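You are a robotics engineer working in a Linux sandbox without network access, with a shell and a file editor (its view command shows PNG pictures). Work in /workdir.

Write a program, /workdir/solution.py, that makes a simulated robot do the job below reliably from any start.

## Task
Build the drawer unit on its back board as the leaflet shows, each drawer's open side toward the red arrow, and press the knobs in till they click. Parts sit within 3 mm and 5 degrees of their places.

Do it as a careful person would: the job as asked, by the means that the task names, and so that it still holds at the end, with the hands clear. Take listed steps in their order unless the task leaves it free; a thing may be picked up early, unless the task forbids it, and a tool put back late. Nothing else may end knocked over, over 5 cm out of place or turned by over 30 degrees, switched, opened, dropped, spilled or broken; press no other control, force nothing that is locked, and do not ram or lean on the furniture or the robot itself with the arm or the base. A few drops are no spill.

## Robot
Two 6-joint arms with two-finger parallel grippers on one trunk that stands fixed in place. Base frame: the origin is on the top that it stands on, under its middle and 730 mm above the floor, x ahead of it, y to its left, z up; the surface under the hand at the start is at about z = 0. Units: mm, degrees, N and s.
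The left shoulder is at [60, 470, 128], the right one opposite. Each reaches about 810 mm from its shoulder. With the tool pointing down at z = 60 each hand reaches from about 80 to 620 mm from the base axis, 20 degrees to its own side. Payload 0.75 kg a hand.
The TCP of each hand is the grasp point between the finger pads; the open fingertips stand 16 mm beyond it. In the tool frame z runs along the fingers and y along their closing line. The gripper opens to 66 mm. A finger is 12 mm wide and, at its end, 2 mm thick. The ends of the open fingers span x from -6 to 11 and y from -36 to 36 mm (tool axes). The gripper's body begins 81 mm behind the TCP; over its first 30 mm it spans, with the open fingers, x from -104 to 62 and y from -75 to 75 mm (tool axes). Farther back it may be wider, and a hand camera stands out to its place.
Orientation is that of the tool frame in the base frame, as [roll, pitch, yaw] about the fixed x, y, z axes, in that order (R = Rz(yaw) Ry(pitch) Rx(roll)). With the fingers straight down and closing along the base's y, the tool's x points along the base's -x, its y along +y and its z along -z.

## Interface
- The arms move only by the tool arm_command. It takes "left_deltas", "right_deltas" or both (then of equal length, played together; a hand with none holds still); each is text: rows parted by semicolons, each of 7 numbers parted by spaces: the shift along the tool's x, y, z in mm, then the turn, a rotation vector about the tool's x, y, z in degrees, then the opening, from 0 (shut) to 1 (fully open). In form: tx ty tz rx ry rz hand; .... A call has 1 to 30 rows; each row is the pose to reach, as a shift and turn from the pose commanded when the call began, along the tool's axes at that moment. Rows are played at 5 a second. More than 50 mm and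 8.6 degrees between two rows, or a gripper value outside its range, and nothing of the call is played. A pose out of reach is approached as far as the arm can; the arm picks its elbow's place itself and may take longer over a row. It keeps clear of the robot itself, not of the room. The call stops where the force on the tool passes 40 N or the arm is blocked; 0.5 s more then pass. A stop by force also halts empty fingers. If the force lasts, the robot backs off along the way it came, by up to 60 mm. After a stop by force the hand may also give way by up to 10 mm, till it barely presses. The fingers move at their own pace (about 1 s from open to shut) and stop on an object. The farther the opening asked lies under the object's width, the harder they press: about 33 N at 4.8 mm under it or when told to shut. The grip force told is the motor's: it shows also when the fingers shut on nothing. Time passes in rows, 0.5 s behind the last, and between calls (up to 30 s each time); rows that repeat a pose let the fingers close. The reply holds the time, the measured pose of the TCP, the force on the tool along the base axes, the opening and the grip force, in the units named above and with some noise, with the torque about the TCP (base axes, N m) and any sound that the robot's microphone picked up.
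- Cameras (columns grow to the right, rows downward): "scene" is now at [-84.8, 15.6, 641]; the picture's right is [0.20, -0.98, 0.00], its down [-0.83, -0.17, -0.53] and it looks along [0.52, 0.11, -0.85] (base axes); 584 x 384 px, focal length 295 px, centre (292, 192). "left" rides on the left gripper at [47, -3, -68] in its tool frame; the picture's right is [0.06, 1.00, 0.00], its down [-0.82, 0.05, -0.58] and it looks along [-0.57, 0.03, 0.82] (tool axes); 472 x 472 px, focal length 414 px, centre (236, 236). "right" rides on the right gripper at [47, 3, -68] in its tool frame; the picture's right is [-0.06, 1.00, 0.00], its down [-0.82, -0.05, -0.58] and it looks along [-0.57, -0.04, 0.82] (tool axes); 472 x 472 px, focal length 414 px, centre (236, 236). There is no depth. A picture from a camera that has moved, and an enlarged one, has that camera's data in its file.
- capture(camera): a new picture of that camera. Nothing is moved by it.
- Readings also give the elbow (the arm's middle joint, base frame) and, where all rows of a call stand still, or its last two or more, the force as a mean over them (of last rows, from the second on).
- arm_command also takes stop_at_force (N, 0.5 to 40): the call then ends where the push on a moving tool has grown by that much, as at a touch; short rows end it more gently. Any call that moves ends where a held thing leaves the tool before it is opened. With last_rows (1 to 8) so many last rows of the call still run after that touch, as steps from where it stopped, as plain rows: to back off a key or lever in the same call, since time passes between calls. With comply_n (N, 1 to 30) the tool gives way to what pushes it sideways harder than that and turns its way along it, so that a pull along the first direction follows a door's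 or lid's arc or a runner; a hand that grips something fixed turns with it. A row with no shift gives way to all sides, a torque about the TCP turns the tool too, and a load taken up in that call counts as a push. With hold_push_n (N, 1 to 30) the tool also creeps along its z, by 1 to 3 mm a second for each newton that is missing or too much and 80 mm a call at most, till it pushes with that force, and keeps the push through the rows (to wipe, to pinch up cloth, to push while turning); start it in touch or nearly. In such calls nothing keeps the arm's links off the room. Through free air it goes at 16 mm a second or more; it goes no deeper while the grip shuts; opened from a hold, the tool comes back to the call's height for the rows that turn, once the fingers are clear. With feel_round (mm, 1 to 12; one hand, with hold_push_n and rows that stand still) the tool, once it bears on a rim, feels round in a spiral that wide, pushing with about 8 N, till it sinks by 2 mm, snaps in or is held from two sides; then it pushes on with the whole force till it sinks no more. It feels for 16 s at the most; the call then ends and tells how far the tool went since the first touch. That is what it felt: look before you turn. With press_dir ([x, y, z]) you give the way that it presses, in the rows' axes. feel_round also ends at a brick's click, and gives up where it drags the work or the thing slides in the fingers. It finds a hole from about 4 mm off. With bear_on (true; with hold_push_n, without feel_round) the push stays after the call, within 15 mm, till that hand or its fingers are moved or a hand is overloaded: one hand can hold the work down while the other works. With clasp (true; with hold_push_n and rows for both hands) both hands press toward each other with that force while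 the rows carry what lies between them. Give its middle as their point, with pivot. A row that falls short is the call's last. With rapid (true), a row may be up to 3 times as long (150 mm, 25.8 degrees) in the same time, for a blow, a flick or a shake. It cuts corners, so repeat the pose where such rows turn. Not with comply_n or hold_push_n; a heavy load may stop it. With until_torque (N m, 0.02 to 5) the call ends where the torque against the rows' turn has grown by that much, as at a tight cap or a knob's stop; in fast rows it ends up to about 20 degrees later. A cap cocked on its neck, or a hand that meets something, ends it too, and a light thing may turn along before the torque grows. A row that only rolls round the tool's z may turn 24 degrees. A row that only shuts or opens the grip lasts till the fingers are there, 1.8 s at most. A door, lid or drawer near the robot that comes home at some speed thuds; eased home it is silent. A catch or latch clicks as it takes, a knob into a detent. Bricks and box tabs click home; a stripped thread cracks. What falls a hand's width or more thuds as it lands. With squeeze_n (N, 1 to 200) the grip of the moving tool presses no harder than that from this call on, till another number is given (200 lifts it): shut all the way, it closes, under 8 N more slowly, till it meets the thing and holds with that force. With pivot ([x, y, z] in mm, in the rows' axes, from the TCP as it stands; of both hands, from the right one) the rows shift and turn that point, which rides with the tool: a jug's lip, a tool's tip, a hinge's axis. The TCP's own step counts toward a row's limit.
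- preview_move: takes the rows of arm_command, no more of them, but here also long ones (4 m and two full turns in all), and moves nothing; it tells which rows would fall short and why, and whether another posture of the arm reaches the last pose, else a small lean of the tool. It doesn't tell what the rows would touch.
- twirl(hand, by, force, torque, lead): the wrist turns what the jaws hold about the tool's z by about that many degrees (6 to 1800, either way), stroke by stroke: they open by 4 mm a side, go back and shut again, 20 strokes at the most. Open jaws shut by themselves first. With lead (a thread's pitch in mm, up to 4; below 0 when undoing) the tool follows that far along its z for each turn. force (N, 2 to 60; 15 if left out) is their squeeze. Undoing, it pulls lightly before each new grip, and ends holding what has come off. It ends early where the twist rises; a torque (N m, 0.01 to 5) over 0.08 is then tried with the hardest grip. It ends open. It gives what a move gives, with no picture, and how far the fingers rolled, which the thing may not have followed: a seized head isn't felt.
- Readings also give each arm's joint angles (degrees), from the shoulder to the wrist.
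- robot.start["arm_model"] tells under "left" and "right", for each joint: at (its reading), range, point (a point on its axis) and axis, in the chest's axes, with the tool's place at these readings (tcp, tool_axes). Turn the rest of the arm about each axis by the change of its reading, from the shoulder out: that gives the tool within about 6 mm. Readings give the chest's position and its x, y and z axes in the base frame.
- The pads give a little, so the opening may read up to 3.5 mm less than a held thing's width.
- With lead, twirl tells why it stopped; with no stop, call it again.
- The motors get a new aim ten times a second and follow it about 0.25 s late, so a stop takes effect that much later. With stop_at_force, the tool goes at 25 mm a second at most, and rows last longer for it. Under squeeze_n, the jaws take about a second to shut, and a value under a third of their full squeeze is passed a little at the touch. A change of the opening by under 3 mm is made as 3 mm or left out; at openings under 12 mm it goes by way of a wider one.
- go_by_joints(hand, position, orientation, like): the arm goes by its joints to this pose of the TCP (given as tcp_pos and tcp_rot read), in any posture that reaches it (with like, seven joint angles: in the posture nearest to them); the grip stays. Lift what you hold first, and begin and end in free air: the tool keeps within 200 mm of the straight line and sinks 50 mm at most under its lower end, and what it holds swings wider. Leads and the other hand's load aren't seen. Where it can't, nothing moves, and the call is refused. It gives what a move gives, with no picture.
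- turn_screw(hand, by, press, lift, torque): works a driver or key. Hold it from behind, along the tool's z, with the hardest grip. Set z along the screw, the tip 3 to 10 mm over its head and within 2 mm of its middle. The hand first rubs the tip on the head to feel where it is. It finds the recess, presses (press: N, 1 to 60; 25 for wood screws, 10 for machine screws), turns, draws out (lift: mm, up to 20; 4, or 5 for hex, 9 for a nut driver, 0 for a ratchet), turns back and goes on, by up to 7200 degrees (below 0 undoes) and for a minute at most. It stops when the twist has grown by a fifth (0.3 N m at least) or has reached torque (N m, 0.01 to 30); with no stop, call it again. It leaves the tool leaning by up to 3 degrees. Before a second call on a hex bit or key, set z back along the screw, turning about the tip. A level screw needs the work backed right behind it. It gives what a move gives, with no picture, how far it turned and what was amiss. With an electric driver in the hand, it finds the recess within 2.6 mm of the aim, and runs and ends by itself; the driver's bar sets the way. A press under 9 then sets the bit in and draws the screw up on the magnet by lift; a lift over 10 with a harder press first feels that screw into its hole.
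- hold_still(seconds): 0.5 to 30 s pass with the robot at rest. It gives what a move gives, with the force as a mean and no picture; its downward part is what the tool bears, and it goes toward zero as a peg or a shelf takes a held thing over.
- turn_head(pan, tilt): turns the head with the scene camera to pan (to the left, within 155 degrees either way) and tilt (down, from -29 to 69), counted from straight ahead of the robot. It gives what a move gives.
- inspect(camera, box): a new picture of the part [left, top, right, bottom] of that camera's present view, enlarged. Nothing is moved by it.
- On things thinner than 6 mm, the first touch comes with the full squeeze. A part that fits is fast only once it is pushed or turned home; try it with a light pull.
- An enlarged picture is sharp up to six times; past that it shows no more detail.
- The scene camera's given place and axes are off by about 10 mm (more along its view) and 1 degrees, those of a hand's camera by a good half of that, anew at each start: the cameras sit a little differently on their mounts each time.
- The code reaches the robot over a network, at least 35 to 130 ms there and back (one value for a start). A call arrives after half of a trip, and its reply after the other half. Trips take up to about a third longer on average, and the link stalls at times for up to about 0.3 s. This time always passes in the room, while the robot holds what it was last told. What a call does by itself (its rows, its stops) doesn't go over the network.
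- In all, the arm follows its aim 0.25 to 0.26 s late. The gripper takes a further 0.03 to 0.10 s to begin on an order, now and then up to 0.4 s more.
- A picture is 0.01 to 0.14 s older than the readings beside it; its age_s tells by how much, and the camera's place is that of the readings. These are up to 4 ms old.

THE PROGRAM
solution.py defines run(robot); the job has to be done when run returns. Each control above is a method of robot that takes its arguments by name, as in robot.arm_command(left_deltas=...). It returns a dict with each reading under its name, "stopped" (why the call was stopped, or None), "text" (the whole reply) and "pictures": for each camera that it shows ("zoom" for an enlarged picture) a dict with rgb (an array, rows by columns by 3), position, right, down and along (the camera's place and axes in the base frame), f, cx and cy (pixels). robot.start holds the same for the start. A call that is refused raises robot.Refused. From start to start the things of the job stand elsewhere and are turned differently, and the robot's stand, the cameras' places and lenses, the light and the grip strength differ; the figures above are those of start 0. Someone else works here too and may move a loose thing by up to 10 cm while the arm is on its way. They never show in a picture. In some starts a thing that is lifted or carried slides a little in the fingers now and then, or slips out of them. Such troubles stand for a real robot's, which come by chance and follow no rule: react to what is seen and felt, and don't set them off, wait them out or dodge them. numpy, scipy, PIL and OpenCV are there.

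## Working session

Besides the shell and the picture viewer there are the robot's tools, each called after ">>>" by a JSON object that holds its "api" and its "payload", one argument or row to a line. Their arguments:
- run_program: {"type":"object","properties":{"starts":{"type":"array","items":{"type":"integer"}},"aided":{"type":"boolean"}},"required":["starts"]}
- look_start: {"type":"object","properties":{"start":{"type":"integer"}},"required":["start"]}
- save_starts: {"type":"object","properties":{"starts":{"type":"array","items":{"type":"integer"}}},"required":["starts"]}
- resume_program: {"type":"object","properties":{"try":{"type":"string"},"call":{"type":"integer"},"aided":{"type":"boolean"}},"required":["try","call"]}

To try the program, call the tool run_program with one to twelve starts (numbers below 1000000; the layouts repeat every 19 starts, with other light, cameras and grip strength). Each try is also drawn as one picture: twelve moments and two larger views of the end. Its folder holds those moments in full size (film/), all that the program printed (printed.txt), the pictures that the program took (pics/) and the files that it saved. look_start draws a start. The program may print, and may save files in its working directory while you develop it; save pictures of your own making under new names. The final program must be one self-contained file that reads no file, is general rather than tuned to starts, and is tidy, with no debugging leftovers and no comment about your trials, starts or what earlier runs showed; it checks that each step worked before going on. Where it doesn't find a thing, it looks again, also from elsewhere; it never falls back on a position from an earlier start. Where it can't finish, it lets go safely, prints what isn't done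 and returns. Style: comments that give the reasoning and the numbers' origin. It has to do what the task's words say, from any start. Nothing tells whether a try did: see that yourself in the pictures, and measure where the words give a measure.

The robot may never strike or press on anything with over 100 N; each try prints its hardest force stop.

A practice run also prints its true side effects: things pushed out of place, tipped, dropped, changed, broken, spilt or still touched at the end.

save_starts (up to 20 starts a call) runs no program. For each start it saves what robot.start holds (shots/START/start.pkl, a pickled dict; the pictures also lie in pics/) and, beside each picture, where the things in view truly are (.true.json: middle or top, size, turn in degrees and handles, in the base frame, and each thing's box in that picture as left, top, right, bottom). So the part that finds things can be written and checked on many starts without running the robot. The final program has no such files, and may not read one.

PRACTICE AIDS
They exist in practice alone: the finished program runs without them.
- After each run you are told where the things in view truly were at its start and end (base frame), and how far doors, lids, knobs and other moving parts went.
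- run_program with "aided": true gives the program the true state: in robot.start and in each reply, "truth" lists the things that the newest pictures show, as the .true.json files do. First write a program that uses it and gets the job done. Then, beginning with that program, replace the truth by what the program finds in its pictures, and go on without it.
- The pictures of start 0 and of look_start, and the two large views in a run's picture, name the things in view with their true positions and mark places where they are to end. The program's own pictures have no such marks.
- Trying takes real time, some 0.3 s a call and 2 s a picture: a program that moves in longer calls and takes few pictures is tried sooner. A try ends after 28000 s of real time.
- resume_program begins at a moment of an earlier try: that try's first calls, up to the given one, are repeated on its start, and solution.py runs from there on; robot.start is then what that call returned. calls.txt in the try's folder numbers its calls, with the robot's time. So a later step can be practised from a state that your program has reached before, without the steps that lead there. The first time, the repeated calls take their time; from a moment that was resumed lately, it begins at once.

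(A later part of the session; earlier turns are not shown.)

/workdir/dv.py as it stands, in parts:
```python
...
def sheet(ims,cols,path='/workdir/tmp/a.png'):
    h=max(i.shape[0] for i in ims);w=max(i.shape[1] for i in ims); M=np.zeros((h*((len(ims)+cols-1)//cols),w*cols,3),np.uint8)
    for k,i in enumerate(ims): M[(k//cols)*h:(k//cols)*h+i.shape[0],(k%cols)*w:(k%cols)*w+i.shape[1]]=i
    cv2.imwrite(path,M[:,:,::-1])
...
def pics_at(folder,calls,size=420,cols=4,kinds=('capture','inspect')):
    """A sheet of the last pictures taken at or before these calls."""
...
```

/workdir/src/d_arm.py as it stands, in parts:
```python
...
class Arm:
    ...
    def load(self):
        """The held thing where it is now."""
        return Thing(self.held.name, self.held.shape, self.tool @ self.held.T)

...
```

```bash
cd /workdir; cat devrec.py ed.py dg.py sn.py ck.py; cat dv.py; cat tw.py; ls; ls runs runs/021*
```

```text
# ---- development only
import pickle, time, os, traceback
np.set_printoptions(suppress=True, linewidth=170, precision=2)
class Rec:
    def __init__(s, robot):
        s.r = robot; s.start = robot.start; s.Refused = robot.Refused; s.log = []; s.n = 0; s.t = robot.start.get('t', 0); s.truth = robot.start.get('truth')
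    def __getattr__(s, name):
        f = getattr(s.__dict__['r'], name)
        def g(**k):
            s.n += 1
            r = f(**k); s.t = r.get('t', s.t)
            if r.get('truth'): s.truth = r['truth']
            s.log.append((s.n, name, k, {a: b for a, b in r.items() if a != 'pictures'}))
            return r
        return g
    def save(s): pickle.dump(s.log, open('calls.pkl', 'wb')); pickle.dump(dict(s.start), open('start.pkl', 'wb'))
def truth_things(robot):
    t = robot.truth
    if isinstance(t, dict): t = t.get('things', t.get('scene'))
    return t
import sys, types
def _register():
    if __name__ not in sys.modules or not hasattr(sys.modules[__name__], 'Rig'):
        m = types.ModuleType(__name__); m.__dict__.update(globals()); sys.modules[__name__] = m
def checkpoint(robot, name, state):
    _register(); names = {id(v): k for k, v in globals().items() if isinstance(v, (Shape, Kind))}
    class P(pickle.Pickler):
        def persistent_id(s, o):
            if isinstance(o, Rec): return 'robot'
            return names.get(id(o))
        def reducer_override(s, o):
            if isinstance(o, View):
                d = dict(o.__dict__); d['maps'] = {}; d['rgb'] = d['rgb'].astype(np.uint8)
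                return (_mkview, (d,))
            return NotImplemented
    with open('ck_%03d_%s.pkl' % (robot.n + getattr(robot, 'n0', 0) if False else robot.n, name), 'wb') as f: P(f).dump(state)
    note('checkpoint', name, 'after call', robot.n, 't', robot.t)
def _mkview(d):
    v = View.__new__(View); v.__dict__.update(d); v.rgb = v.rgb.astype(np.float32); return v
def restore(robot, path):
    class U(pickle.Unpickler):
        def persistent_load(s, k): return robot if k == 'robot' else globals()[k]
        def find_class(s, m, n): return globals()[n] if n in globals() and not m.startswith(('numpy', 'builtins', 'scipy')) else super().find_class(m, n)
    robot.n = int(os.path.basename(path).split('_')[1])
    return U(open(path, 'rb')).load()
def run(robot):
    robot = Rec(robot); t0 = time.time()
    try: go(robot)
    except Exception as e: note(traceback.format_exc()); print(repr(e))
    robot.save(); print('real %.0f sim %.0f calls %d' % (time.time() - t0, robot.t, robot.n))
def note(*a):
    with open('notes.txt', 'a') as f: print(*[('%.2f' % x if isinstance(x, float) else x) for x in a], file=f)
def sub(f,a,b,n=1):
    s=open('/workdir/src/'+f).read(); assert s.count(a)>=1,(f,a); open('/workdir/src/'+f,'w').write(s.replace(a,b) if n==0 else s.replace(a,b,n))
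def between(f,a,b,new):
    """Replaces from a up to (not including) b."""
    s=open('/workdir/src/'+f).read(); i=s.index(a); j=s.index(b,i) if b else len(s); open('/workdir/src/'+f,'w').write(s[:i]+new+s[j:])
import sys,re,glob
# dg.py run [starts]: one-line-per-step digest
for f in sorted(glob.glob('runs/%03d_start*/notes.txt'%int(sys.argv[1]))):
    s=f.split('start')[1].split('/')[0]
    if len(sys.argv)>2 and s not in sys.argv[2:]: continue
    out='== '+s; last=None; rep=0
    for l in open(f):
        if l.startswith('plan'):
            m=re.match(r"plan (\w+).*? (inf|[\d.]+) (None|\('(\w).*?\]\), (\d+), ([\d.]+), (False|array))",l)
            out+=' | %s%s'%({'side':'S','cross':'C','long':'L','short':'Sh','drawer':'D','knob':'K'}[m.group(1)], ':none' if m.group(3)=='None' else '(%s%s%s)'%(m.group(4),m.group(5) if m.group(5)!='0' else '','>' if m.group(7)=='array' else ''))
        elif l.startswith('insert'): out+=' i'
        elif l.startswith('  FAULT'): out+='F%s%s'%(l.split()[1],'+' if float(l.split()[2])>0 else '-')
        elif l.startswith('  played'): out+='.'
        elif l.startswith('  pressed'): out+='p' if 'False' in l else 'P'
        elif l.startswith('straighten'): out+=' STR'+re.sub(r'\s+',' ',l[10:]).rstrip()
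        elif l.startswith('draw ') and 'inf' not in l: out+=' draw'
        elif l.startswith('TROUBLE'):
            t=re.sub(r' t [\d.]+ call \d+','',l[8:].strip())[:75]
            out+=' !!' if t==last else '\n   T[%s @%s]'%(t,l.split()[-1]); last=t
        elif l.startswith('checkpoint'): last=None
        elif l.startswith(('Traceback','ValueError','TypeError','IndexError','AttributeError','KeyError')): out+=' '+l.strip()[:80]*(not l.startswith('Traceback'))
    print(out)
import sys,re,glob
# nt.py run start from to [kinds]: compact notes
f=glob.glob('runs/%03d_start%s/notes.txt'%(int(sys.argv[1]),sys.argv[2]))[0]
L=open(f).read().split('\n'); a=sys.argv[3] if len(sys.argv)>3 else ''; b=sys.argv[4] if len(sys.argv)>4 and sys.argv[4] else 'Traceback'
keep=sys.argv[5].split(',') if len(sys.argv)>5 else None
on=False
for l in L:
    if a in l: on=True
    if on and b in l: break
    if not on or (keep and not any(l.strip().startswith(k) for k in keep)): continue
    if l.strip().startswith('measure') and not (keep and 'measure' in keep and 'X' in keep):
        m=re.findall(r'\[([^\]]*)\]',l); h=list(map(int,m[1].split())); e=list(map(int,m[2].split()))
        l='  m '+' '.join('%d/%d'%p for p in zip(h,e))+(' |'+' '.join(m[3].split()[-6:]) if len(m)>3 else '')
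    l=re.sub(r'(-?\d+\.\d)\d',r'\1',re.sub(r'(?<=\S) +',' ',l)).replace('array','').replace('[ ','[').replace(' ]',']')
    print(l[:170])
from dv import *
_n=note
exec(open('/workdir/devrec.py').read().split("def run(robot)")[0])
note=_n
def load(run,name):
    f=[f for f in glob.glob(run+'/ck_*_%s.pkl'%name)][0]
    r=Replay(run); r.t=0
    job=restore(r,f); r.k=[i for i,c in enumerate(r.log) if c[0]>r.n][0] if r.log[-1][0]>r.n else len(r.log)
    r.p=sum(c[1] in('capture','inspect') for c in r.log[:r.k])
    return job
def replay(run,ck,step,maxn=999):
    """Replays a step; gives the list of (call, views, things) for each measure."""
    job=load(run,ck); out=[]; views=[]
    hv,sv,me=job.hand_view,job.scene_view,job.measure
    job.hand_view=lambda a:(views.append(hv(a)),views[-1])[1]
    job.scene_view=lambda *a,**k:(views.append(sv(*a,**k)),views[-1])[1]
    def measure(arm,loose=(),**k):
        views.clear(); r=me(arm,loose,**k); views[0].T=arm.tool@arm.mount
        out.append((job.robot.log[job.robot.k-1][0],list(views),[Thing(t.name,t.shape,t.T) for t,_ in loose]+([arm.load] if arm.held else []),arm.blinds))
        if len(out)>=maxn: raise KeyboardInterrupt
        return r
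    job.measure=measure; job.robot.n=0
    try: job.do(STEPS[step])
    except (KeyboardInterrupt,Trouble,AssertionError,IndexError) as e: print(repr(e))
    return job,out
def show(items,cols=3,size=620):
    ims=[]
    for v,things,blinds in items:
        ims.append(overlay(v,things,size/max(v.size),blinds))
    sheet(ims,cols)
def quiet():
    global note
    note=lambda *a:None
import dv
def quiet(): dv.note=lambda *a:None
# offline helpers
import glob,pickle,json,sys,time
for f in sorted(glob.glob('/workdir/src/[a-y]_*.py')): exec(compile(open(f).read(),f,'exec'))
np.set_printoptions(suppress=True,linewidth=170,precision=2)
def loadpic(f):
    f=f[:-4] if f.endswith('.png') else f
    j=json.load(open(f+'.json')); j['rgb']=cv2.imread(f+'.png')[:,:,::-1].copy(); return j
def overlay(view,items,scale=2,others=(),cam=None):
    im=cv2.resize(view.rgb.astype(np.uint8),None,fx=scale,fy=scale,interpolation=cv2.INTER_CUBIC)
    cam=view.T if cam is None else cam
    for k,t in enumerate(items):
        p,a=visible_edges(view,cam,t.shape,t.T,[o for o in [*items,*others] if o is not t],2)
        for u in view.pixels(apply(inv(cam)@t.T,p))*scale:
            cv2.circle(im,(int((u[0]-.5)*16),int((u[1]-.5)*16)),10,[(255,0,0),(0,255,255),(0,80,255),(255,0,255)][k%4],-1,cv2.LINE_AA,4)
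    return im
def sheet(ims,cols,path='/workdir/tmp/a.png'):
    h=max(i.shape[0] for i in ims);w=max(i.shape[1] for i in ims); M=np.zeros((h*((len(ims)+cols-1)//cols),w*cols,3),np.uint8)
    for k,i in enumerate(ims): M[(k//cols)*h:(k//cols)*h+i.shape[0],(k%cols)*w:(k%cols)*w+i.shape[1]]=i
    cv2.imwrite(path,M[:,:,::-1])
class Replay:
    """Gives back the replies of a run, whatever is asked."""
    class Refused(Exception): pass
    def __init__(s,folder):
        s.folder=folder; s.log=pickle.load(open(folder+'/calls.pkl','rb')); s.k=0
        n=int(folder.rstrip('/').split('start')[-1])
        if os.path.exists(folder+'/start.pkl'): s.start=pickle.load(open(folder+'/start.pkl','rb'))
        else: s.start=pickle.load(open(f'/workdir/shots/{n}/start.pkl','rb'))
        s.files=sorted(f for f in glob.glob(folder+'/pics/*.png') if '/000_' not in f); s.p=0
    def __getattr__(s,name):
        def g(**k):
            n,nm,kk,r=s.log[s.k]; s.k+=1; assert nm==name,(n,nm,name)
            r=dict(r)
            if name in('capture','inspect'):
                r['pictures']={kk['camera'] if name=='capture' else 'zoom':loadpic(s.files[s.p])}; s.p+=1
            return r
        return g
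import os
def note(*a):
    print(*[('%.2f' % x if isinstance(x, float) else x) for x in a])
def pics_at(folder,calls,size=420,cols=4,kinds=('capture','inspect')):
    """A sheet of the last pictures taken at or before these calls."""
    log=pickle.load(open(folder+'/calls.pkl','rb')); files=sorted(f for f in glob.glob(folder+'/pics/*.png') if '/000_' not in f)
    taken=[(c[0],c[1],f) for c,f in zip([c for c in log if c[1] in('capture','inspect')],files)]; ims=[]
    for n in calls:
        for kind in kinds:
            m,_,f=[t for t in taken if t[0]<=n and t[1]==kind][-1]
            im=cv2.imread(f)[:,:,::-1]; s=size/max(im.shape[:2]); im=np.ascontiguousarray(cv2.resize(im,None,fx=s,fy=s,interpolation=cv2.INTER_AREA if s<1 else cv2.INTER_CUBIC))
            cv2.putText(im,'%s:%d'%(folder[-3:],m),(5,20),0,0.6,(255,0,0),2); ims.append(im)
    return ims
from dv import *
L=pickle.load(open('tmp/layouts.pkl','rb'))
class R: pass
def world(n):
    r=R(); r.start=pickle.load(open(f'shots/{n}/start.pkl','rb')); r.t=0; j=Job(r); th=L[n]
    b=[t for t in th if 'back' in t['name']][0]; j.unit=Thing('unit',BACK_BOARD,flat(*b['centre'][:2],b['yaw'],18)@shift(y=-12.5)); j.things.append(j.unit)
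    ry=[t for t in th if 'divider' in t['name'] or 'side' in t['name']][0]['centre'][1]
    j.things+=[Thing(a,s,shift(330,ry)@T) for (a,s),T in zip(RACK_ORDER,RACK_PLACES)]+[Thing("rack",RAILS,shift(330,ry))]
    for t in th:
        if 'drawer' in t['name']: d=Thing('drawer',DRAWER,flat(*t['centre'][:2],t['yaw'])); d.colour='dark' if 'dark' in t['name'] else 'pale'; j.things.append(d)
    j.things+=[Thing('strip',STRIP,shift(335,ry-600)),Thing('tray',TRAY,shift(330,ry-760)),Thing('leaflet',LEAFLET,shift(490,b['centre'][1]+20)@LEAFLET_LEAN)]
    rng=np.random.default_rng(n)
    for k in range(6):
        if k in (0,4): T=shift(210+50*k,ry-600)@STANDING
        else:
            for _ in range(200):
                T=flat(210+50*k+rng.uniform(-10,10),ry-600-rng.uniform(25,95),rng.uniform(0,360))@LYING
                if clearance(apply(T,KNOB.cloud(3)),j.things)>2: break
        j.things.append(Thing('knob',KNOB,T))
    for a in j.arms: a.q=a.reach(shift(300,a.shoulder[1],260)@DOWN)
    return j
if __name__=='__main__':
  for n in eval(sys.argv[1]):
    j=world(n); t=time.time(); out=[]
    w=j.better_place(); out.append('strain %.0f'%j.strain(j.unit.T))
    if w.arm: out.append('MOVE %s %s %d w%d ->%.0f'%(w.arm.side[0],(w.spot-w.T)[:2,3].round(),wrap(heading(w.spot)-heading(w.T)),w.grip.width,j.strain(w.spot))); j.unit.T=w.spot
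    for step in STEPS[:int(sys.argv[2])]:
        kind=step.kind; s=''
        for _ in range(3):
            way=j.plan(step,[th for th in j.named(kind.name) if th.colour==step.colour])
            if not way.arm: s+='NONE'; break
            s+='%s%.0f/%d'%(way.arm.side[0],way.cost,round(180-lean(way.T@way.grip.T)))
            if way.spot is None: j.things.remove(way.thing); break
            way.thing.T=way.spot; s+='>'
        if kind is KNOBS: a,T=j.over(apply(j.unit.T@step.places[0],[0,0,28])); s+='p%s%.0f'%(a.side[0],180-lean(T))
        out.append(s); j.unit.shape=Shape().add(j.unit.shape).add(kind.shape,step.places[0])
    print(n,' '.join(out),'%.1fs'%(time.time()-t),flush=True)
__pycache__
build.sh
cal0.py
ck.py
devlib.py
devrec.py
dg.py
dv.py
ed.py
exp.py
exp1.py
exp_m.py
fr.py
fr2.py
meas.py
mont.py
pfit.py
pics
rp.sh
runs
shots
slide.py
sn.py
solution.py
src
srv0.py
srv1.py
srv2.py
start0
summ.py
t.py
t1.py
t2.py
t3.py
t4.py
t5.py
t6.py
tm.py
tmp
tw.py
vis0.py
runs:
002_start0
003_start0
004_start0
005_start0
006_start0
007_start1
008_start0
008_start3
008_start8
009_start0
009_start3
010_start0
011_start0
012_start0
012_start1
012_start10
012_start12
012_start14
012_start16
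012_start2
012_start4
012_start6
012_start7
013_start7
014_start0
014_start12
014_start15
014_start2
015_start0
015_start12
015_start15
015_start2
016_start0
016_start12
016_start15
016_start2
017_start0
017_start12
017_start15
017_start2
018_start0
019_start14
019_start15
019_start2
019_start5
020_start20
020_start22
020_start24
020_start26
020_start33
020_start37
021_start20
021_start22
021_start24
021_start26
021_start33
021_start37

runs/021_start20:
calls.pkl
calls.txt
ck_032_ready.pkl
ck_076_s0.pkl
ck_098_s1.pkl
ck_140_s2.pkl
ck_180_s3.pkl
ck_220_s4.pkl
ck_252_s5.pkl
ck_283_s6.pkl
ck_308_s7.pkl
ck_334_s8.pkl
ck_358_s9.pkl
ck_382_s10.pkl
ck_423_s11.pkl
ck_459_s12.pkl
ck_503_s13.pkl
ck_565_s14.pkl
ck_699_s15.pkl
ck_738_s16.pkl
ck_777_s17.pkl
film
film.png
notes.txt
pics
printed.txt
solution.py
start.pkl

runs/021_start22:
calls.pkl
calls.txt
ck_032_ready.pkl
ck_070_s0.pkl
ck_091_s1.pkl
ck_136_s2.pkl
ck_177_s3.pkl
ck_217_s4.pkl
ck_249_s5.pkl
ck_295_s6.pkl
ck_319_s7.pkl
ck_344_s8.pkl
ck_369_s9.pkl
ck_431_s10.pkl
ck_457_s11.pkl
film
film.png
notes.txt
pics
printed.txt
solution.py
start.pkl

runs/021_start24:
calls.pkl
calls.txt
ck_032_ready.pkl
ck_077_s0.pkl
ck_098_s1.pkl
ck_204_s2.pkl
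film
film.png
notes.txt
pics
printed.txt
solution.py
start.pkl

runs/021_start26:
calls.pkl
calls.txt
ck_033_ready.pkl
ck_055_s0.pkl
ck_076_s1.pkl
ck_117_s2.pkl
ck_158_s3.pkl
ck_198_s4.pkl
ck_230_s5.pkl
ck_276_s6.pkl
ck_300_s7.pkl
ck_324_s8.pkl
ck_349_s9.pkl
ck_374_s10.pkl
ck_399_s11.pkl
ck_425_s12.pkl
ck_460_s13.pkl
ck_486_s14.pkl
ck_509_s15.pkl
film
film.png
notes.txt
pics
printed.txt
solution.py
start.pkl

runs/021_start33:
calls.pkl
calls.txt
ck_032_ready.pkl
ck_077_s0.pkl
ck_099_s1.pkl
ck_139_s2.pkl
ck_187_s3.pkl
ck_235_s4.pkl
ck_268_s5.pkl
ck_321_s6.pkl
ck_352_s7.pkl
ck_377_s8.pkl
ck_401_s9.pkl
ck_428_s10.pkl
ck_467_s11.pkl
ck_492_s12.pkl
ck_528_s13.pkl
ck_552_s14.pkl
ck_589_s15.pkl
film
film.png
notes.txt
pics
printed.txt
solution.py
start.pkl

runs/021_start37:
calls.pkl
calls.txt
ck_032_ready.pkl
ck_099_s0.pkl
ck_121_s1.pkl
ck_202_s2.pkl
ck_246_s3.pkl
ck_301_s4.pkl
ck_341_s5.pkl
ck_372_s6.pkl
ck_397_s7.pkl
ck_421_s8.pkl
ck_447_s9.pkl
ck_473_s10.pkl
ck_514_s11.pkl
ck_540_s12.pkl
ck_573_s13.pkl
ck_597_s14.pkl
ck_619_s15.pkl
ck_658_s16.pkl
film
film.png
notes.txt
pics
printed.txt
solution.py
start.pkl
```

```bash
cd /workdir; python3 dg.py 21; python3 dg.py 20; for s in 20 22 24; do echo == $s; cat runs/021_start$s/printed.txt | head -30; done
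```

```text
== 20 draw | S(l) i. | S(l) i. | C(l) i...... | C(l) i...... | L(l) i...... | Sh(l) i.... | Sh(l) i.... | D(l20) i.. | D(l20) i.. | D(l40) i.. | D(l10) i.. | D(r>) | D(l) i.. | D(l50)
   T[the left arm stopped: stopped in row 1 (left hand): the held thing left the @429] | D(l40) i.. | K(r15) i.F0+ i.P | K(r45)
   T[the right arm stopped: stopped in row 7 (right hand): the held thing left t @510] | K(r45) i.P | K(r15)
   T[the right arm stopped: a row was out of reach @568] | K(r15) !! | K(r15) !! | K(r15) i.P | K(r>) | K(l45) i.P | K(r20>) | K(l40) i.P | K:none
   T[no knob is to be seen @808] | K:none !! | K:none !! | K:none !! | K:none !! 
== 22 | S(l) i.F0+ i. | S(l) i. | C(l) i....... | C(l) i...... | L(l) i...... | Sh(l) i.... | Sh(l) i.F0- i.... | D(l30) i.. | D(l20) i.. | D(r60) i.. | D(l30)
   T[the left arm stopped: stopped in row 7 (left hand): the held thing left the @376] | D(l20) i.. | D(r50) i.. | D:none
   T[no drawer is to be seen @457] | D:none !! | D:none !! | D:none !! | D:none !! 
== 24 draw | S(l) i. | S(l) i. | C(l)
   T[the left arm stopped: stopped in row 4 (left hand): the held thing left the @105] | C(l) i...... STR [-0.1 6.51] left i...... | C:none
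   T[no cross board is to be seen @204] | C:none !! | C:none !! | C:none !! | C:none !! 
== 26 | S(l) i. | S(l) i. | C(l) i...... | C(l) i...... | L(l) i...... | Sh(l) i.... | Sh(l) i.F0- i.... | D(l20) i.. | D(l10) i.. | D(l10) i.. | D(l30) i.. | D(r40) i.. | D(r20) i.. | K(l45) i.P | K(r50) i.P | K(r15) i.P | K(r>) | K(l15) i
   T[the knob can't be brought to its place @532] i !! i !! i !! i !! 
== 33 draw | S(l) i. | S(l) i. | C(l) i...... | C(l) i........ | L(l) STR [0.22 6.39] left i...... | Sh(l) i.... | Sh(l) i..F1+ i.... | D(r30) i... | D(l20) i.. | D(l20) i.. | D(r20) i.. | D(r>) | D(l10) i.. | D(l40) i.. | K(r45) i.P | K(r45) i.P | K(r>) | K(r40) i.P | K(r) i
   T[the knob can't be brought to its place @598] i !! i !! i !! i !! 
== 37 draw draw | S(l) i. | S(l) i. | C(l) i.F0+ i.F0+ i...... | C(l) i....... | L(l) i.F0- i...... | Sh(l) i...... | Sh(l) i.... | D(l20) i.. | D(l20) i.. | D(l40) i.. | D(l20) i.. | D(r30>) | D(l10) i.. | D(l40) i.. | K(r50) i.P | K(r50) i.P | K(r50) i.P | K(r>) | K(l15) i.P | K(r>)
   T[the right hand can't reach a pose @673] !! !! !! !! 
== 20 draw | S(l) i. | S(l) i. | C(l) i.... i.. i.F0+ i.F0+ i.F0+ i..
   T[the cross board doesn't go in @207] i
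   T[the left arm stopped: stopped in row 17 (left hand): the held thing left th @221] | C(l) i.F0+ i.F0+ i.F0+ i.F0+ i.F0+ i.F0+
   T[the cross board doesn't go in @324] i.F0+ i.F0+ i.F0+ i.F0+ i.F0+ i.F0+ !! i.F0+ i.F0+ i.F0+ i.F0+ i.F0+ i.F0+ !! 
== 22 | S(l) i. | S(l) i. | C(l) i.. i.F0- i.F0+ i.. i.. i..
   T[the cross board doesn't go in @170] i.F0+ i.F0- i.F0+ i.F0+ i.. i.F0+ !! i.. i... i.F0+ i.F0+ i.F0+ i.F0+ !! i.F0+ i.F0+ i.F0+ i.F0+ i.F0+ i.F0+ !! i.F0+ i.F0+ i.F0+ i.F0+ i.F0+ i.F0+ !! 
== 24 draw | S(l) i. | S(l) i. | C(l) i.. i.F0- i.F0+ i..F1+ i.. i...
   T[the cross board doesn't go in @225] i.F0+ i.. i.. i.. i.F0+ i.F0+ !! i.. i.F0+ i.F0+ i.F0+ i.F0+ i.F0+ !! i.F0+ i.F0+ i.F0+
   T[the left arm stopped: stopped in row 24 (left hand): the held thing left th @522]
   T[the cross board isn't in its place @542] 
== 26 | S(l) i. | S(l) i.F0+
   T[the left arm has no free way @73] i. | C(l) i.. i.. i.F0+ i... i.F0+ i.F0+
   T[the cross board doesn't go in @207] i.F0+ i.F0+ i.F0+ i.. i.F0+ i.F0+ !! i.F0+ i.F0+ i.. i.F0+ i.F0+ i.F0+ !! i.F0+ i.F0+ i.. i.. i.F0+ i.F0+ !! i.F0+ i.F0+ i.. i.F0+ i.F0+ i.F0+ !! 
== 33 draw | S(l) i. | S(l) i. | C(l) i..... | C(l) i.. i.. i.F0+ i... i.. i...
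   T[the cross board doesn't go in @255] i.. i... i..... | L(l) i..... | Sh(l) i..F1+ i.F0- i.... | Sh(l) i.... | D(r40) i... | D(l20) i.. | D(l40) i.. | D(r20) i.. | D(r>) | D(l10) i.. | D(l40) i.. | K(r40) i.P | K(r45) i
   T[the knob can't be brought to its place @684] i !! i !! i !! i !! 
== 37 draw | S(l) i
   T[the left hand can't reach a pose @69] i !! i !! i !! i !! 
== 20
Trouble('a knob could not be put in')
real 2472 sim 1638 calls 945
== 22
Trouble('a drawer could not be put in')
real 1549 sim 907 calls 576
== 24
Trouble('a cross board could not be put in')
real 539 sim 337 calls 252
```

```bash
cd /workdir; python3 sn.py 21 26 'checkpoint s15' '' plan,insert,held,TROUBLE,width,at,set,knob,brass,measure | head -40; echo; python3 sn.py 21 33 'checkpoint s15' '' plan,insert,held,TROUBLE,width,at,set,knob,brass,measure | head -20;  echo; python3 sn.py 21 37 'checkpoint s16' '' plan,insert,held,TROUBLE,width,at,set,knob,brass,measure | head -20; echo; python3 sn.py 21 20 'checkpoint s14' 'checkpoint s15' plan,insert,held,TROUBLE,width,at,set,brass,measure | head -40; grep -n -A3 '^56[6-8]' runs/021_start20/calls.txt | cut -c1-600 | head
```

```text
plan knob None 48.3 ('right', ([256.1, -250.3, 9.]), 0, 18, ([180., -48., 9.])) t 865.3 call 509
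  m 132/155 |0. -0.1 0.6 -0.7 0.2 0.3
  m 134/156 |0. -0.1 0.6 -0.7 0.2 0.3
  at grip [1.3 1.4 -1.5 -0.1 0.0 -0.0]
  width 16.5
  m 133/150 |0.4 -0.0 0.1 0. 0.3 -0.1
  m 135/151 |0.4 -0.0 0.1 0. 0.3 -0.1
  m 133/148 |0.4 -0.0 -0.7 -0. -2.5 -0.1
  m 134/151 |2.7 -0.0 -4.3 0.0 3.3 -0.1
  m 137/151 |-2.6 -0.0 2.3 -0.0 -8.4 -0.1
  m 137/153 |-0.9 -0.0 3.1 0. 9.3 -0.0
  held [-1.0 -0.0 1.7 0. 0.3 -0.1]
  m 139/151 |0.1 0.0 -0.0 -0.0 -0.2 0.0
  m 139/151 |0.1 0.0 -0.0 -0.0 -0.2 0.0
  m 139/151 |0.1 0.0 -0.0 -0.0 -0.2 0.0
  m 138/151 |2.4 0.0 -3.8 -0.0 5.6 -0.
  m 136/151 |5.4 0. -8.0 -0.0 -0.3 -0.
  m 142/153 |-2.1 0.0 4.6 -0. 5.6 -0.0
  held [-0.8 -0. 1.6 -0.0 0.0 -0.1]
  set down [0.4 -0.1 0.9 -0.0 0.0 -0.0]
plan knob None 13.3 ('left', ([179.8, -47.1 , 9.]), 15, 18, False) t 915.8 call 524
  m 115/126 |-0. -0.2 -0.2 -0.6 -0.3 -0.0
  m 115/126 |-0. -0.2 -0.2 -0.6 -0.3 -0.0
  at grip [-4.2 0.9 -1.5 -0.0 -0.2 -0.0]
  width 16.5
  m 97/108 |-0.5 0.1 -0.3 -0.0 0.0 -0.2
  m 97/108 |-0.5 0.1 -0.3 -0.0 0.0 -0.2
  m 97/108 |0.4 0.1 -0.2 -0.0 0.0 -0.2
  m 98/109 |2.7 0.0 -5.7 -0.0 2.9 -0.2
  m 97/109 |-1.9 0.1 5.1 -0.0 3.1 -0.2
  m 49/105 |1.4 -0.0 -3.2 -0.0 2.9 -0.1
  held [3.7 0.0 1.2 -0.0 0.3 -0.2]
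insert knob [] t 938.5
TROUBLE the knob can't be brought to its place t 938.5 call 532
insert knob [] t 944.3
TROUBLE the knob can't be brought to its place t 944.3 call 534
insert knob [] t 944.3
TROUBLE the knob can't be brought to its place t 944.3 call 535
insert knob [] t 944.3
TROUBLE the knob can't be brought to its place t 944.3 call 536

plan knob None 8.1 ('right', ([204.1, -333.8, 9.]), 0, 18, False) t 1079.5 call 589
  m 151/170 |-0. 0.2 -0.0 0.2 -0.1 0.5
  m 150/169 |-0. 0.2 -0.0 0.2 -0.1 0.6
  at grip [-0.0 1.3 -0.0 0.0 0.1 -0.1]
  width 16.4
  m 157/170 |0.3 0.0 0.7 -0. 0.2 0.2
  m 157/170 |0.3 0.0 0.7 -0. 0.2 0.2
  m 155/168 |0.2 0.0 -0.1 -0.0 3.2 0.2
  m 155/168 |2.3 0.0 -4.6 0.0 -2.7 0.2
  m 77/149 |-0.9 -0.0 1.7 -0.0 0.8 0.2
  m 157/168 |0.1 0.0 3.5 -0.0 15.0 0.2
  held [0.3 -0.0 0.8 -0. 0.1 0.2]
insert knob [] t 1106.3
TROUBLE the knob can't be brought to its place t 1106.3 call 598
insert knob [] t 1115.0
TROUBLE the knob can't be brought to its place t 1115.0 call 601
insert knob [] t 1115.0
TROUBLE the knob can't be brought to its place t 1115.0 call 602
insert knob [] t 1115.0
TROUBLE the knob can't be brought to its place t 1115.0 call 603

plan knob None 43.1 ('right', ([173.1, -255.7, 9.]), 0, 26.0, ([168.7, -41.5 , 9.])) t 1179.5 call 658
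  m 101/132 |0. -0.1 1.3 0.2 -0.2 0.4
  m 74/128 |-0. -0.2 1.8 0.2 -2.7 -0.3
  m 74/129 |-0.0 -0.1 0. -0.0 -2.5 -0.2
  m 52/132 |-0.0 0.4 -1.5 0.5 -4.0 0.5
  m 75/130 |-0.0 -0.0 -3.6 0.2 -11.2 2.2
  m 46/131 |0.0 -0.0 1.2 -0.9 7.5 -1.8
  at grip [0.5 -0.7 1.4 -0.1 0. -0.1]
  width 24.9
  m 131/139 |-1.1 0.0 -0.2 -0.0 2.7 0.1
  m 130/134 |-1.2 0.0 -0.2 -0.0 -3.5 0.1
  m 129/134 |-0.1 0.0 -0.5 -0.0 3.9 0.0
  m 133/138 |1.5 0.0 -2.6 -0.0 -2.8 0.1
  m 127/134 |0.4 0.0 -1.1 -0.0 3.6 0.0
  m 131/138 |3.3 0.0 -4.9 -0.1 -3.2 0.1
  held [-1.0 0. -1.9 -0.0 -3.5 0.1]
  m 131/136 |0.1 0. 0.0 -0.0 -1.7 0.1
  m 129/136 |0.1 0.0 0.0 -0.1 4.0 0.0
  m 132/138 |-0.5 -0.0 0.1 -0.0 -2.7 0.1
  m 126/134 |1.7 -0.0 -3.5 -0.1 1.0 0.0

plan knob None 8.1 ('right', ([157.2, -259.8, 9.]), 15, 18, False) t 947.8 call 565
  m 34/144 |0. 0.1 -0.0 -1.0 0.5 -0.3
  m 139/144 |-0.0 -0.1 -1.7 -1.9 -0.1 0.1
TROUBLE the right arm stopped: a row was out of reach t 956.0 call 568
brass [[463.0, -226.0], [281.0, -343.0], [281.0, -404.0], [224.0, -343.0], [224.0, -404.0], [463.0, -226.0], [412.0, 431.0], [412.0, 361.0], [373.0, 172.0], [371.0, 432.0
plan knob None 8.1 ('right', ([157.1, -259.9, 9.]), 15, 18, False) t 1006.2 call 602
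  m 27/142 |-0.0 0.1 -0.5 -0.7 -3.2 -0.2
  m 133/141 |-0.0 -0.2 -1.7 -2.2 0.5 -0.4
TROUBLE the right arm stopped: a row was out of reach t 1015.2 call 605
brass [[463.0, -226.0], [281.0, -343.0], [281.0, -404.0], [224.0, -343.0], [224.0, -404.0], [463.0, -226.0], [412.0, 431.0], [412.0, 361.0], [373.0, 172.0], [371.0, 432.0
plan knob None 8.1 ('right', ([157.1, -260.1, 9.]), 15, 18, False) t 1066.2 call 639
  m 31/145 |-0.0 0.4 -0.4 -1.0 -4.6 0.1
  m 141/145 |-0. -0.2 -1.9 -2.0 -0. -0.0
TROUBLE the right arm stopped: a row was out of reach t 1075.2 call 642
brass [[463.0, -226.0], [281.0, -343.0], [281.0, -404.0], [224.0, -343.0], [224.0, -404.0], [463.0, -226.0], [412.0, 431.0], [412.0, 361.0], [373.0, 172.0], [371.0, 432.0
plan knob None 8.1 ('right', ([157.1, -259.9, 9.]), 15, 18, False) t 1125.8 call 676
  m 26/142 |-0. 0.1 -0.2 -1.1 -0.6 -0.4
  m 71/144 |-0. -0.4 -0.2 -2.1 -1.2 -1.3
  m 137/140 |-0. -0.1 0.0 -0.1 -0.2 0.3
  m 68/144 |0.0 0.1 1.2 0.0 5.9 0.6
  m 138/142 |-0.0 -0.1 0.0 -0.1 -12.1 0.1
  m 32/148 |0.0 -0.1 1.2 -0.3 5.2 0.9
  at grip [1.5 0.7 -1.8 -0.1 0.2 -0.0]
  width 16.4
  m 69/135 |-0.7 0.0 -0.7 -0.0 -8.4 0.0
  m 129/150 |-2.0 0.0 -0.3 0.0 0.0 -0.0
  m 129/150 |-0.2 0.0 0.5 0.0 0.0 -0.0
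  m 130/150 |1.2 0.0 -3.3 0. 6. -0.0
  m 130/151 |-1.0 0.0 4.0 0.0 11.8 -0.1
  m 131/153 |-2.5 0.0 3.2 0.0 -8.9 -0.0
  held [-3.6 0.0 1.4 0.0 -0.2 -0.0]
insert knob [(6, 3), (6, 3)] t 1141.6
  m 0/0 895/1029 136/152 41/47 |0.1 -0.0 -0.0 -0.0 -0.0 0.
  m 0/0 897/1031 136/152 41/47 |0.1 -0.0 -0.0 -0.0 -0.0 0.
  held [-3.4 0.0 1.3 0. -0.2 -0.0]
  m 238/357 858/1002 141/151 39/43 |-0.0 -0.0 0.0 -0.0 0.0 0.1
  m 194/363 864/1000 141/151 36/42 |-0.0 -0.0 0.0 -0.0 0.1 0.2
  held [-3.5 0.0 1.4 -0.0 -0.1 0.0]
  m 67/144 795/982 36/39 30/37 |-0.5 0.0 0.6 0.0 -0.2 -0.2
  m 125/173 809/983 21/42 35/38 |0.0 -0.0 1.8 0.0 -2.4 -0.2
566:566 954.5 s arm_command
567:567 954.6 s capture
568:568 956.0 s arm_command
569-569 957.5 s arm_command
570-570 959.7 s arm_command
571-571 964.3 s arm_command
```

```bash
cd /workdir; for s in 20 26 33 37; do echo == $s; python3 sn.py 21 $s 'checkpoint s12' '' plan,insert,held,off,seat | cut -c1-120| head -44; done
```

```text
== 20
plan knob None 8.1 ('right', ([208.9, -283.5, 9.]), 15, 18, False) t 777.4 call 468
  held [0.1 -0.0 -0.8 0.0 -0.2 -0.0]
insert knob [(2, 3), (2, 3), (37, 3)] t 790.2
  held [0.0 0.0 -0.8 0.0 -0.1 -0.0]
  held [0. 0.0 -0.7 0.0 -0.0 -0.0]
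  held [0.1 0.0 -0.9 0.0 -0.2 -0.1]
  off [-1.7 -1.3 7.8 -0.2 0.9 -0.0]
  held [0.0 0.0 -0.9 0.0 -0.2 -0.0]
insert knob [(2, 3), (2, 3), (37, 3)] t 812.6
  held [-0. 0.0 -0.9 0.0 -0.2 0.0]
  held [-0.0 -0. -0.8 0.0 -0.2 0.0]
  held [0.0 0.0 -0.9 0.0 -0.1 -0.1]
  off [0.3 -0.4 1.1 0.0 0.1 0.3]
  seat True [0.2 -0.1 -0.3 0.3 0.2 -0.0] True
plan knob None 5.9 ('right', ([352.8 , -204.2, 10.]), 45, 18, False) t 833.8 call 503
plan knob None 5.9 ('right', ([402.7, -202.2, 10.]), 45, 18, False) t 901.7 call 542
  held [-0.5 -0. -0.3 0.0 0.1 0.0]
insert knob [(2, 3), (27, 3)] t 918.0
  held [-0.7 0.0 -0.3 0.0 -0.1 0.0]
  held [-0.6 0.0 -0.4 0.0 -0.0 0.0]
  held [-0.6 0.0 -0.3 0.1 -0.1 0.1]
  off [-1.3 0.0 1.0 -0.3 0.0 -0.0]
  seat True [-0.7 0.2 0.1 -0.1 -0.3 0.0] True
plan knob None 8.1 ('right', ([157.2, -259.8, 9.]), 15, 18, False) t 947.8 call 565
plan knob None 8.1 ('right', ([157.1, -259.9, 9.]), 15, 18, False) t 1006.2 call 602
plan knob None 8.1 ('right', ([157.1, -260.1, 9.]), 15, 18, False) t 1066.2 call 639
plan knob None 8.1 ('right', ([157.1, -259.9, 9.]), 15, 18, False) t 1125.8 call 676
  held [-3.6 0.0 1.4 0.0 -0.2 -0.0]
insert knob [(6, 3), (6, 3)] t 1141.6
  held [-3.4 0.0 1.3 0. -0.2 -0.0]
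  held [-3.5 0.0 1.4 -0.0 -0.1 0.0]
  held [-3.1 0.0 2.9 0.0 -2.6 -0.2]
  off [-0.9 -0.4 0.3 -0.1 2.3 -0.3]
  seat True [-0.1 -0.3 0.0 0.0 0. 0.] True
plan knob None 47.1 ('right', ([169.0, -247.1, 9.]), 0, 26.0, ([168.7, -41.5 , 9.])) t 1167.4 call 699
  held [0.1 -0.0 -0.1 -0.1 -0.1 0.1]
  held [-0.0 -0.0 -0.0 -0.1 0.1 0.1]
plan knob None 3.8 ('left', ([169.3, -42.2, 9.]), 45, 18, False) t 1208.3 call 713
  held [2.2 -0.0 -1.8 -0.0 0.0 -0.0]
insert knob [(10, 3), (10, 3), (10, 3), (10, 3)] t 1233.0
  held [2.0 -0.0 -1.5 0.0 -0.3 0.0]
  held [2.1 -0.0 -1.7 0.0 -0.1 0.0]
  held [2.1 -0.0 -1.8 -0.0 -0.0 -0.0]
  off [-0.8 0.9 0.5 0.2 0.0 0.1]
== 26
plan knob None 11.6 ('left', ([205.5, -215.4, 10.]), 45, 18, False) t 720.8 call 436
  held [-0.2 0.1 0.2 0.0 1.1 0.0]
insert knob [(2, 3), (2, 3), (2, 3), (2, 3)] t 743.5
  held [-0.1 0.1 -0.1 0.0 0.4 0.0]
  held [-0.0 0.1 -0.3 0.0 0.7 0.0]
  held [-0.2 0.1 -0.1 0. 1.0 0.0]
  off [0.1 -0.5 1.2 0.0 0.4 -0.2]
  seat True [0.4 -0.5 0.1 -0.1 -0.0 0.0] True
plan knob None 8.6 ('right', ([454.6, -217.9, 10.]), 50, 18, False) t 766.0 call 460
  held [0.1 0.0 0.0 0.1 0.4 0.1]
insert knob [(2, 3), (2, 3), (40, 3)] t 787.9
  held [0.2 0.1 -0.3 0.1 0.3 0.1]
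  held [0.0 0.0 -0.0 0.1 -0.1 0.1]
  held [0.0 0.0 0.0 0.1 -0.1 0.1]
  off [0.0 -0. 2.0 -0.1 -0.1 -0.1]
  seat True [0.1 -0.1 0.7 0.2 -0.3 -0.0] True
plan knob None 8.1 ('right', ([205.0, -303.0, 9.]), 15, 18, False) t 820.9 call 486
  held [-0.3 -0.0 -0.2 -0.0 0.2 0.1]
insert knob [(2, 3), (2, 3)] t 842.9
  held [-0.2 -0.1 -0.4 -0.0 0.1 0.2]
  held [-0.3 -0.1 -0.3 -0.0 0.3 0.2]
  held [-0.8 -0.1 0.4 -0.0 -0.3 0.2]
  off [-0.7 0.4 1.7 0.0 0.6 -0.2]
  seat True [-0.1 -0.0 0.3 -0.5 -0.0 -0.0] True
plan knob None 48.3 ('right', ([256.1, -250.3, 9.]), 0, 18, ([180., -48., 9.])) t 865.3 call 509
  held [-1.0 -0.0 1.7 0. 0.3 -0.1]
  held [-0.8 -0. 1.6 -0.0 0.0 -0.1]
plan knob None 13.3 ('left', ([179.8, -47.1 , 9.]), 15, 18, False) t 915.8 call 524
  held [3.7 0.0 1.2 -0.0 0.3 -0.2]
insert knob [] t 938.5
insert knob [] t 944.3
insert knob [] t 944.3
insert knob [] t 944.3
insert knob [] t 944.3
== 33
plan knob None 5.9 ('right', ([481.4, -273.7, 10.]), 45, 18, False) t 905.6 call 506
  held [-1.6 0.0 -0.1 -0.0 0.4 -0.]
insert knob [(2, 3), (3, 3)] t 920.6
  held [-1.7 0.0 -0.0 -0.0 0.4 -0.0]
  held [-1.7 0.0 -0.1 -0.0 0.3 -0.0]
  held [-1.6 -0. -0.1 -0.0 0.2 -0.0]
  off [0.0 -0.4 0.5 -0.7 -0.2 0.0]
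  seat True [-0.3 -0.0 -0.5 -0.2 -0.3 -0.] True
plan knob None 5.9 ('right', ([431.8, -274.4, 10.]), 45, 18, False) t 942.4 call 528
  held [-0.9 0.0 1.8 -0.0 0.6 -0.0]
insert knob [(0, 0), (24, 0)] t 965.9
  held [-1.0 -0. 1.8 0.0 0.4 -0.0]
  held [-1.0 -0.0 1.8 -0.0 0.5 -0.0]
  held [-1.1 -0.0 1.8 -0.0 0.8 -0.1]
  off [-0.6 0.5 0.9 0.3 0.2 -0.0]
  seat True [0.0 -0.0 -0.2 0.4 -0.0 -0.0] True
plan knob None 41.2 ('right', ([367.6, -301.6, 9.]), 0, 18, ([208.5 , -58.7, 9.])) t 996.0 call 552
  held [-0.4 -0.0 1.5 -0. -0.0 0.2]
  held [-0.4 -0.0 1.5 -0. -0.0 0.3]
plan knob None 6.2 ('right', ([208.7, -59.7, 9.]), 40, 18, False) t 1039.2 call 566
  held [1.9 -0.0 0.9 -0.0 0.1 -0.0]
insert knob [(4, 3)] t 1053.5
  held [2.0 0.0 0.7 -0.0 0.2 -0.1]
  held [2.0 0.0 0.7 -0.1 0.1 -0.1]
  held [1.9 0.0 0.7 -0.0 0.4 -0.1]
  off [-0.1 -0.0 1.6 0.0 0.1 -0.3]
  seat True [-0.3 0.4 -0.1 -0.0 -0.3 -0.0] True
plan knob None 8.1 ('right', ([204.1, -333.8, 9.]), 0, 18, False) t 1079.5 call 589
  held [0.3 -0.0 0.8 -0. 0.1 0.2]
insert knob [] t 1106.3
insert knob [] t 1115.0
insert knob [] t 1115.0
insert knob [] t 1115.0
insert knob [] t 1115.0
== 37
plan knob None 22.2 ('right', ([361.2, -213.0, 10.]), 50, 18, False) t 942.9 call 550
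  held [0.4 -0.1 -1.6 0.0 -0.3 0.0]
insert knob [(17, 3)] t 959.5
  held [-0.2 -0.1 -0.9 -0.1 1.0 -0.1]
  held [-0.2 -0.1 -0.9 -0.2 1.3 -0.3]
  held [-0.1 -0.0 -1.0 -0.2 0.9 -0.2]
  off [-1.6 0.7 1.2 -0.2 0.1 -0.8]
  seat True [0.1 -0.2 -0.1 0.0 0.2 -0.] True
plan knob None 14.0 ('right', ([411.3, -212.5, 10.]), 50, 18, False) t 988.0 call 573
  held [-2.2 -0.0 -0. 0.0 0.0 0.0]
insert knob [(8, 0)] t 1013.6
  held [-2.5 -0.0 0.1 0.0 0.3 0.0]
  held [-2.4 -0.0 -0.0 0.0 0.1 0.0]
  held [-2.5 -0.0 0.1 0.0 -0.0 0.0]
  off [-0.6 -0.0 1.0 -0.0 0.0 -0.2]
  seat True [0.1 0.1 -0.0 -0.0 0.0 0.0] True
plan knob None 11.6 ('right', ([461.1, -213.2, 10.]), 50, 18, False) t 1043.3 call 597
  held [-0.4 0.2 0.9 0.2 0.3 0.3]
insert knob [(5, 3)] t 1060.0
  held [-0.2 0.2 0.5 0.4 -0.7 0.5]
  held [-0.1 0.2 0.4 0.6 -0.5 0.8]
  held [-0.4 0.1 0.8 0.7 0.1 0.9]
  off [-0.5 0.3 1.6 0.0 1.0 0.0]
  seat True [0.0 0.0 0.0 0.1 0.3 -0.0] True
plan knob None 43.5 ('right', ([193.2, -288.9, 9.]), 0, 18, ([168.7, -6.5 , 9.])) t 1085.4 call 619
  held [-0.7 -0.0 -2.1 0. 0.2 0.5]
  held [-0.9 -0.0 -2.0 0.0 0.3 0.5]
plan knob None 8.1 ('left', ([168.6, -6.9, 9.]), 15, 18, False) t 1125.8 call 633
  held [0.0 0.0 -0.7 0.0 -0.7 -0.2]
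insert knob [(2, 3), (2, 3), (2, 3)] t 1151.7
  held [-0.0 -0.0 -0.4 0.0 -0.3 -0.1]
  held [-0.2 0.0 -0.1 0.0 -0.2 -0.0]
  held [-0.3 -0.0 0.0 -0.0 -0.4 0.0]
  off [-0.5 0.2 1.3 -0.0 -0.1 0.1]
  seat True [-0.7 0.1 0.3 -0.3 -0.3 0.] True
plan knob None 43.1 ('right', ([173.1, -255.7, 9.]), 0, 26.0, ([168.7, -41.5 , 9.])) t 1179.5 call 658
  held [-1.0 0. -1.9 -0.0 -3.5 0.1]
  held [-0.5 -0.0 -2.0 -0.1 -5.3 0.2]
```

```bash
cd /workdir; cat > t.py <<'E'
import pickle,glob
import numpy as np
for f in sorted(glob.glob('runs/02[01]_start*/calls.pkl')):
    log=pickle.load(open(f,'rb'))
    for n,name,k,r in log:
        t=r.get('text','')
        if 'out of reach' in t or r.get('stopped'):
            side='left' if 'left_deltas' in k else 'right'
            print(f[5:16],n,side,len(k.get(side+'_deltas','').split(';')),r.get('stopped'),'|',[l for l in t.split('\n') if 'reach' in l or 'heard' in l],r[side+'_tcp_pos'],r[side+'_joint angles'])
E
python3 t.py | cut -c1-420
```

```text
020_start20 221 left 17 stopped in row 17 (left hand): the held thing left the tool; the commanded pose is now the measured one | [] [324.3, 262.2, 246.5] [30.3, -5.2, 0.0, 93.6, 13.3, 91.3, -71.0]
020_start24 522 left 24 stopped in row 24 (left hand): the held thing left the tool; the commanded pose is now the measured one | ['heard: thud'] [210.0, 269.2, 290.8] [63.6, -20.2, 0.0, 99.6, -13.4, 100.5, -62.5]
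021_start20 429 left 9 stopped in row 1 (left hand): the held thing left the tool; the commanded pose is now the measured one | [] [271.9, -138.0, 134.3] [57.7, 46.5, 0.0, 51.3, 54.2, 64.4, -79.2]
021_start20 510 right 9 stopped in row 7 (right hand): the held thing left the tool; the commanded pose is now the measured one | ['heard: thud'] [352.6, -198.5, 173.2] [61.1, 19.3, 0.0, 85.7, -39.3, 97.9, -60.9]
021_start20 568 right 8 None | ["right hand out of reach, approached as far as the arm can: row 4 (row 4: the arm would meet the robot's body; short by 4.0 mm and 0.0 degrees)"] [165.0, -291.3, 22.6] [51.7, -20.2, 0.0, 155.9, 15.2, 32.6, 125.3]
021_start20 605 right 8 None | ["right hand out of reach, approached as far as the arm can: row 4 (row 4: the arm would meet the robot's body; short by 6.0 mm and 0.0 degrees)"] [165.2, -291.2, 23.3] [50.9, -20.4, 0.0, 156.0, 16.8, 32.7, 122.3]
021_start20 642 right 8 None | ["right hand out of reach, approached as far as the arm can: row 4 (row 4: the arm would meet the robot's body; short by 4.0 mm and 0.0 degrees)"] [165.8, -291.7, 22.2] [51.2, -20.0, 0.0, 155.9, 16.0, 32.5, 123.8]
021_start22 376 left 8 stopped in row 7 (left hand): the held thing left the tool; the commanded pose is now the measured one | ['heard: thud'] [407.3, -38.5, 225.2] [49.1, 33.1, 0.0, 49.9, 22.7, 66.3, 121.6]
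021_start24 105 left 8 stopped in row 4 (left hand): the held thing left the tool; the commanded pose is now the measured one | [] [332.2, 387.1, 172.8] [19.9, -12.3, 0.0, 114.2, -4.3, 79.3, -70.3]
```

```bash
cd /workdir; grep -l "left the tool" runs/*/notes.txt runs/*/printed.txt 2>/dev/null; cat > t.py <<'E'
from dv import *
ims=[]
ims+=pics_at('runs/021_start20',[790,800],480,kinds=('capture',))
log=pickle.load(open('runs/021_start20/calls.pkl','rb'))
print([(c[0],c[1],c[2].get('box',c[2].get('camera'))) for c in log if c[1] in('capture','inspect') and 777<c[0]<810])
ims+=pics_at('runs/021_start20',[783],480,kinds=('inspect',))
ims+=pics_at('runs/020_start20',[228],480,kinds=('inspect',))
ims+=pics_at('runs/021_start24',[110],480,kinds=('inspect',))
for f in ('runs/020_start20','runs/020_start24'):
    fs=sorted(glob.glob(f+'/film/*.png')); print(fs[-3:])
sheet(ims,3)
E
python3 t.py
```

```text
runs/020_start20/notes.txt
runs/020_start24/notes.txt
runs/021_start20/notes.txt
runs/021_start22/notes.txt
runs/021_start24/notes.txt
[(779, 'inspect', [335, 138, 408, 235]), (780, 'inspect', [131, 130, 432, 283]), (782, 'capture', 'right'), (785, 'capture', 'left'), (787, 'capture', 'left'), (789, 'capture', 'left'), (791, 'capture', 'left'), (793, 'capture', 'left'), (795, 'capture', 'left'), (797, 'capture', 'left'), (799, 'capture', 'left'), (801, 'capture', 'left'), (804, 'capture', 'right'), (806, 'capture', 'right'), (808, 'capture', 'right')]
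['runs/020_start20/film/09_495s.png', 'runs/020_start20/film/10_645s.png', 'runs/020_start20/film/11_774s.png']
['runs/020_start24/film/09_839s.png', 'runs/020_start24/film/10_982s.png', 'runs/020_start24/film/11_1093s.png']
```

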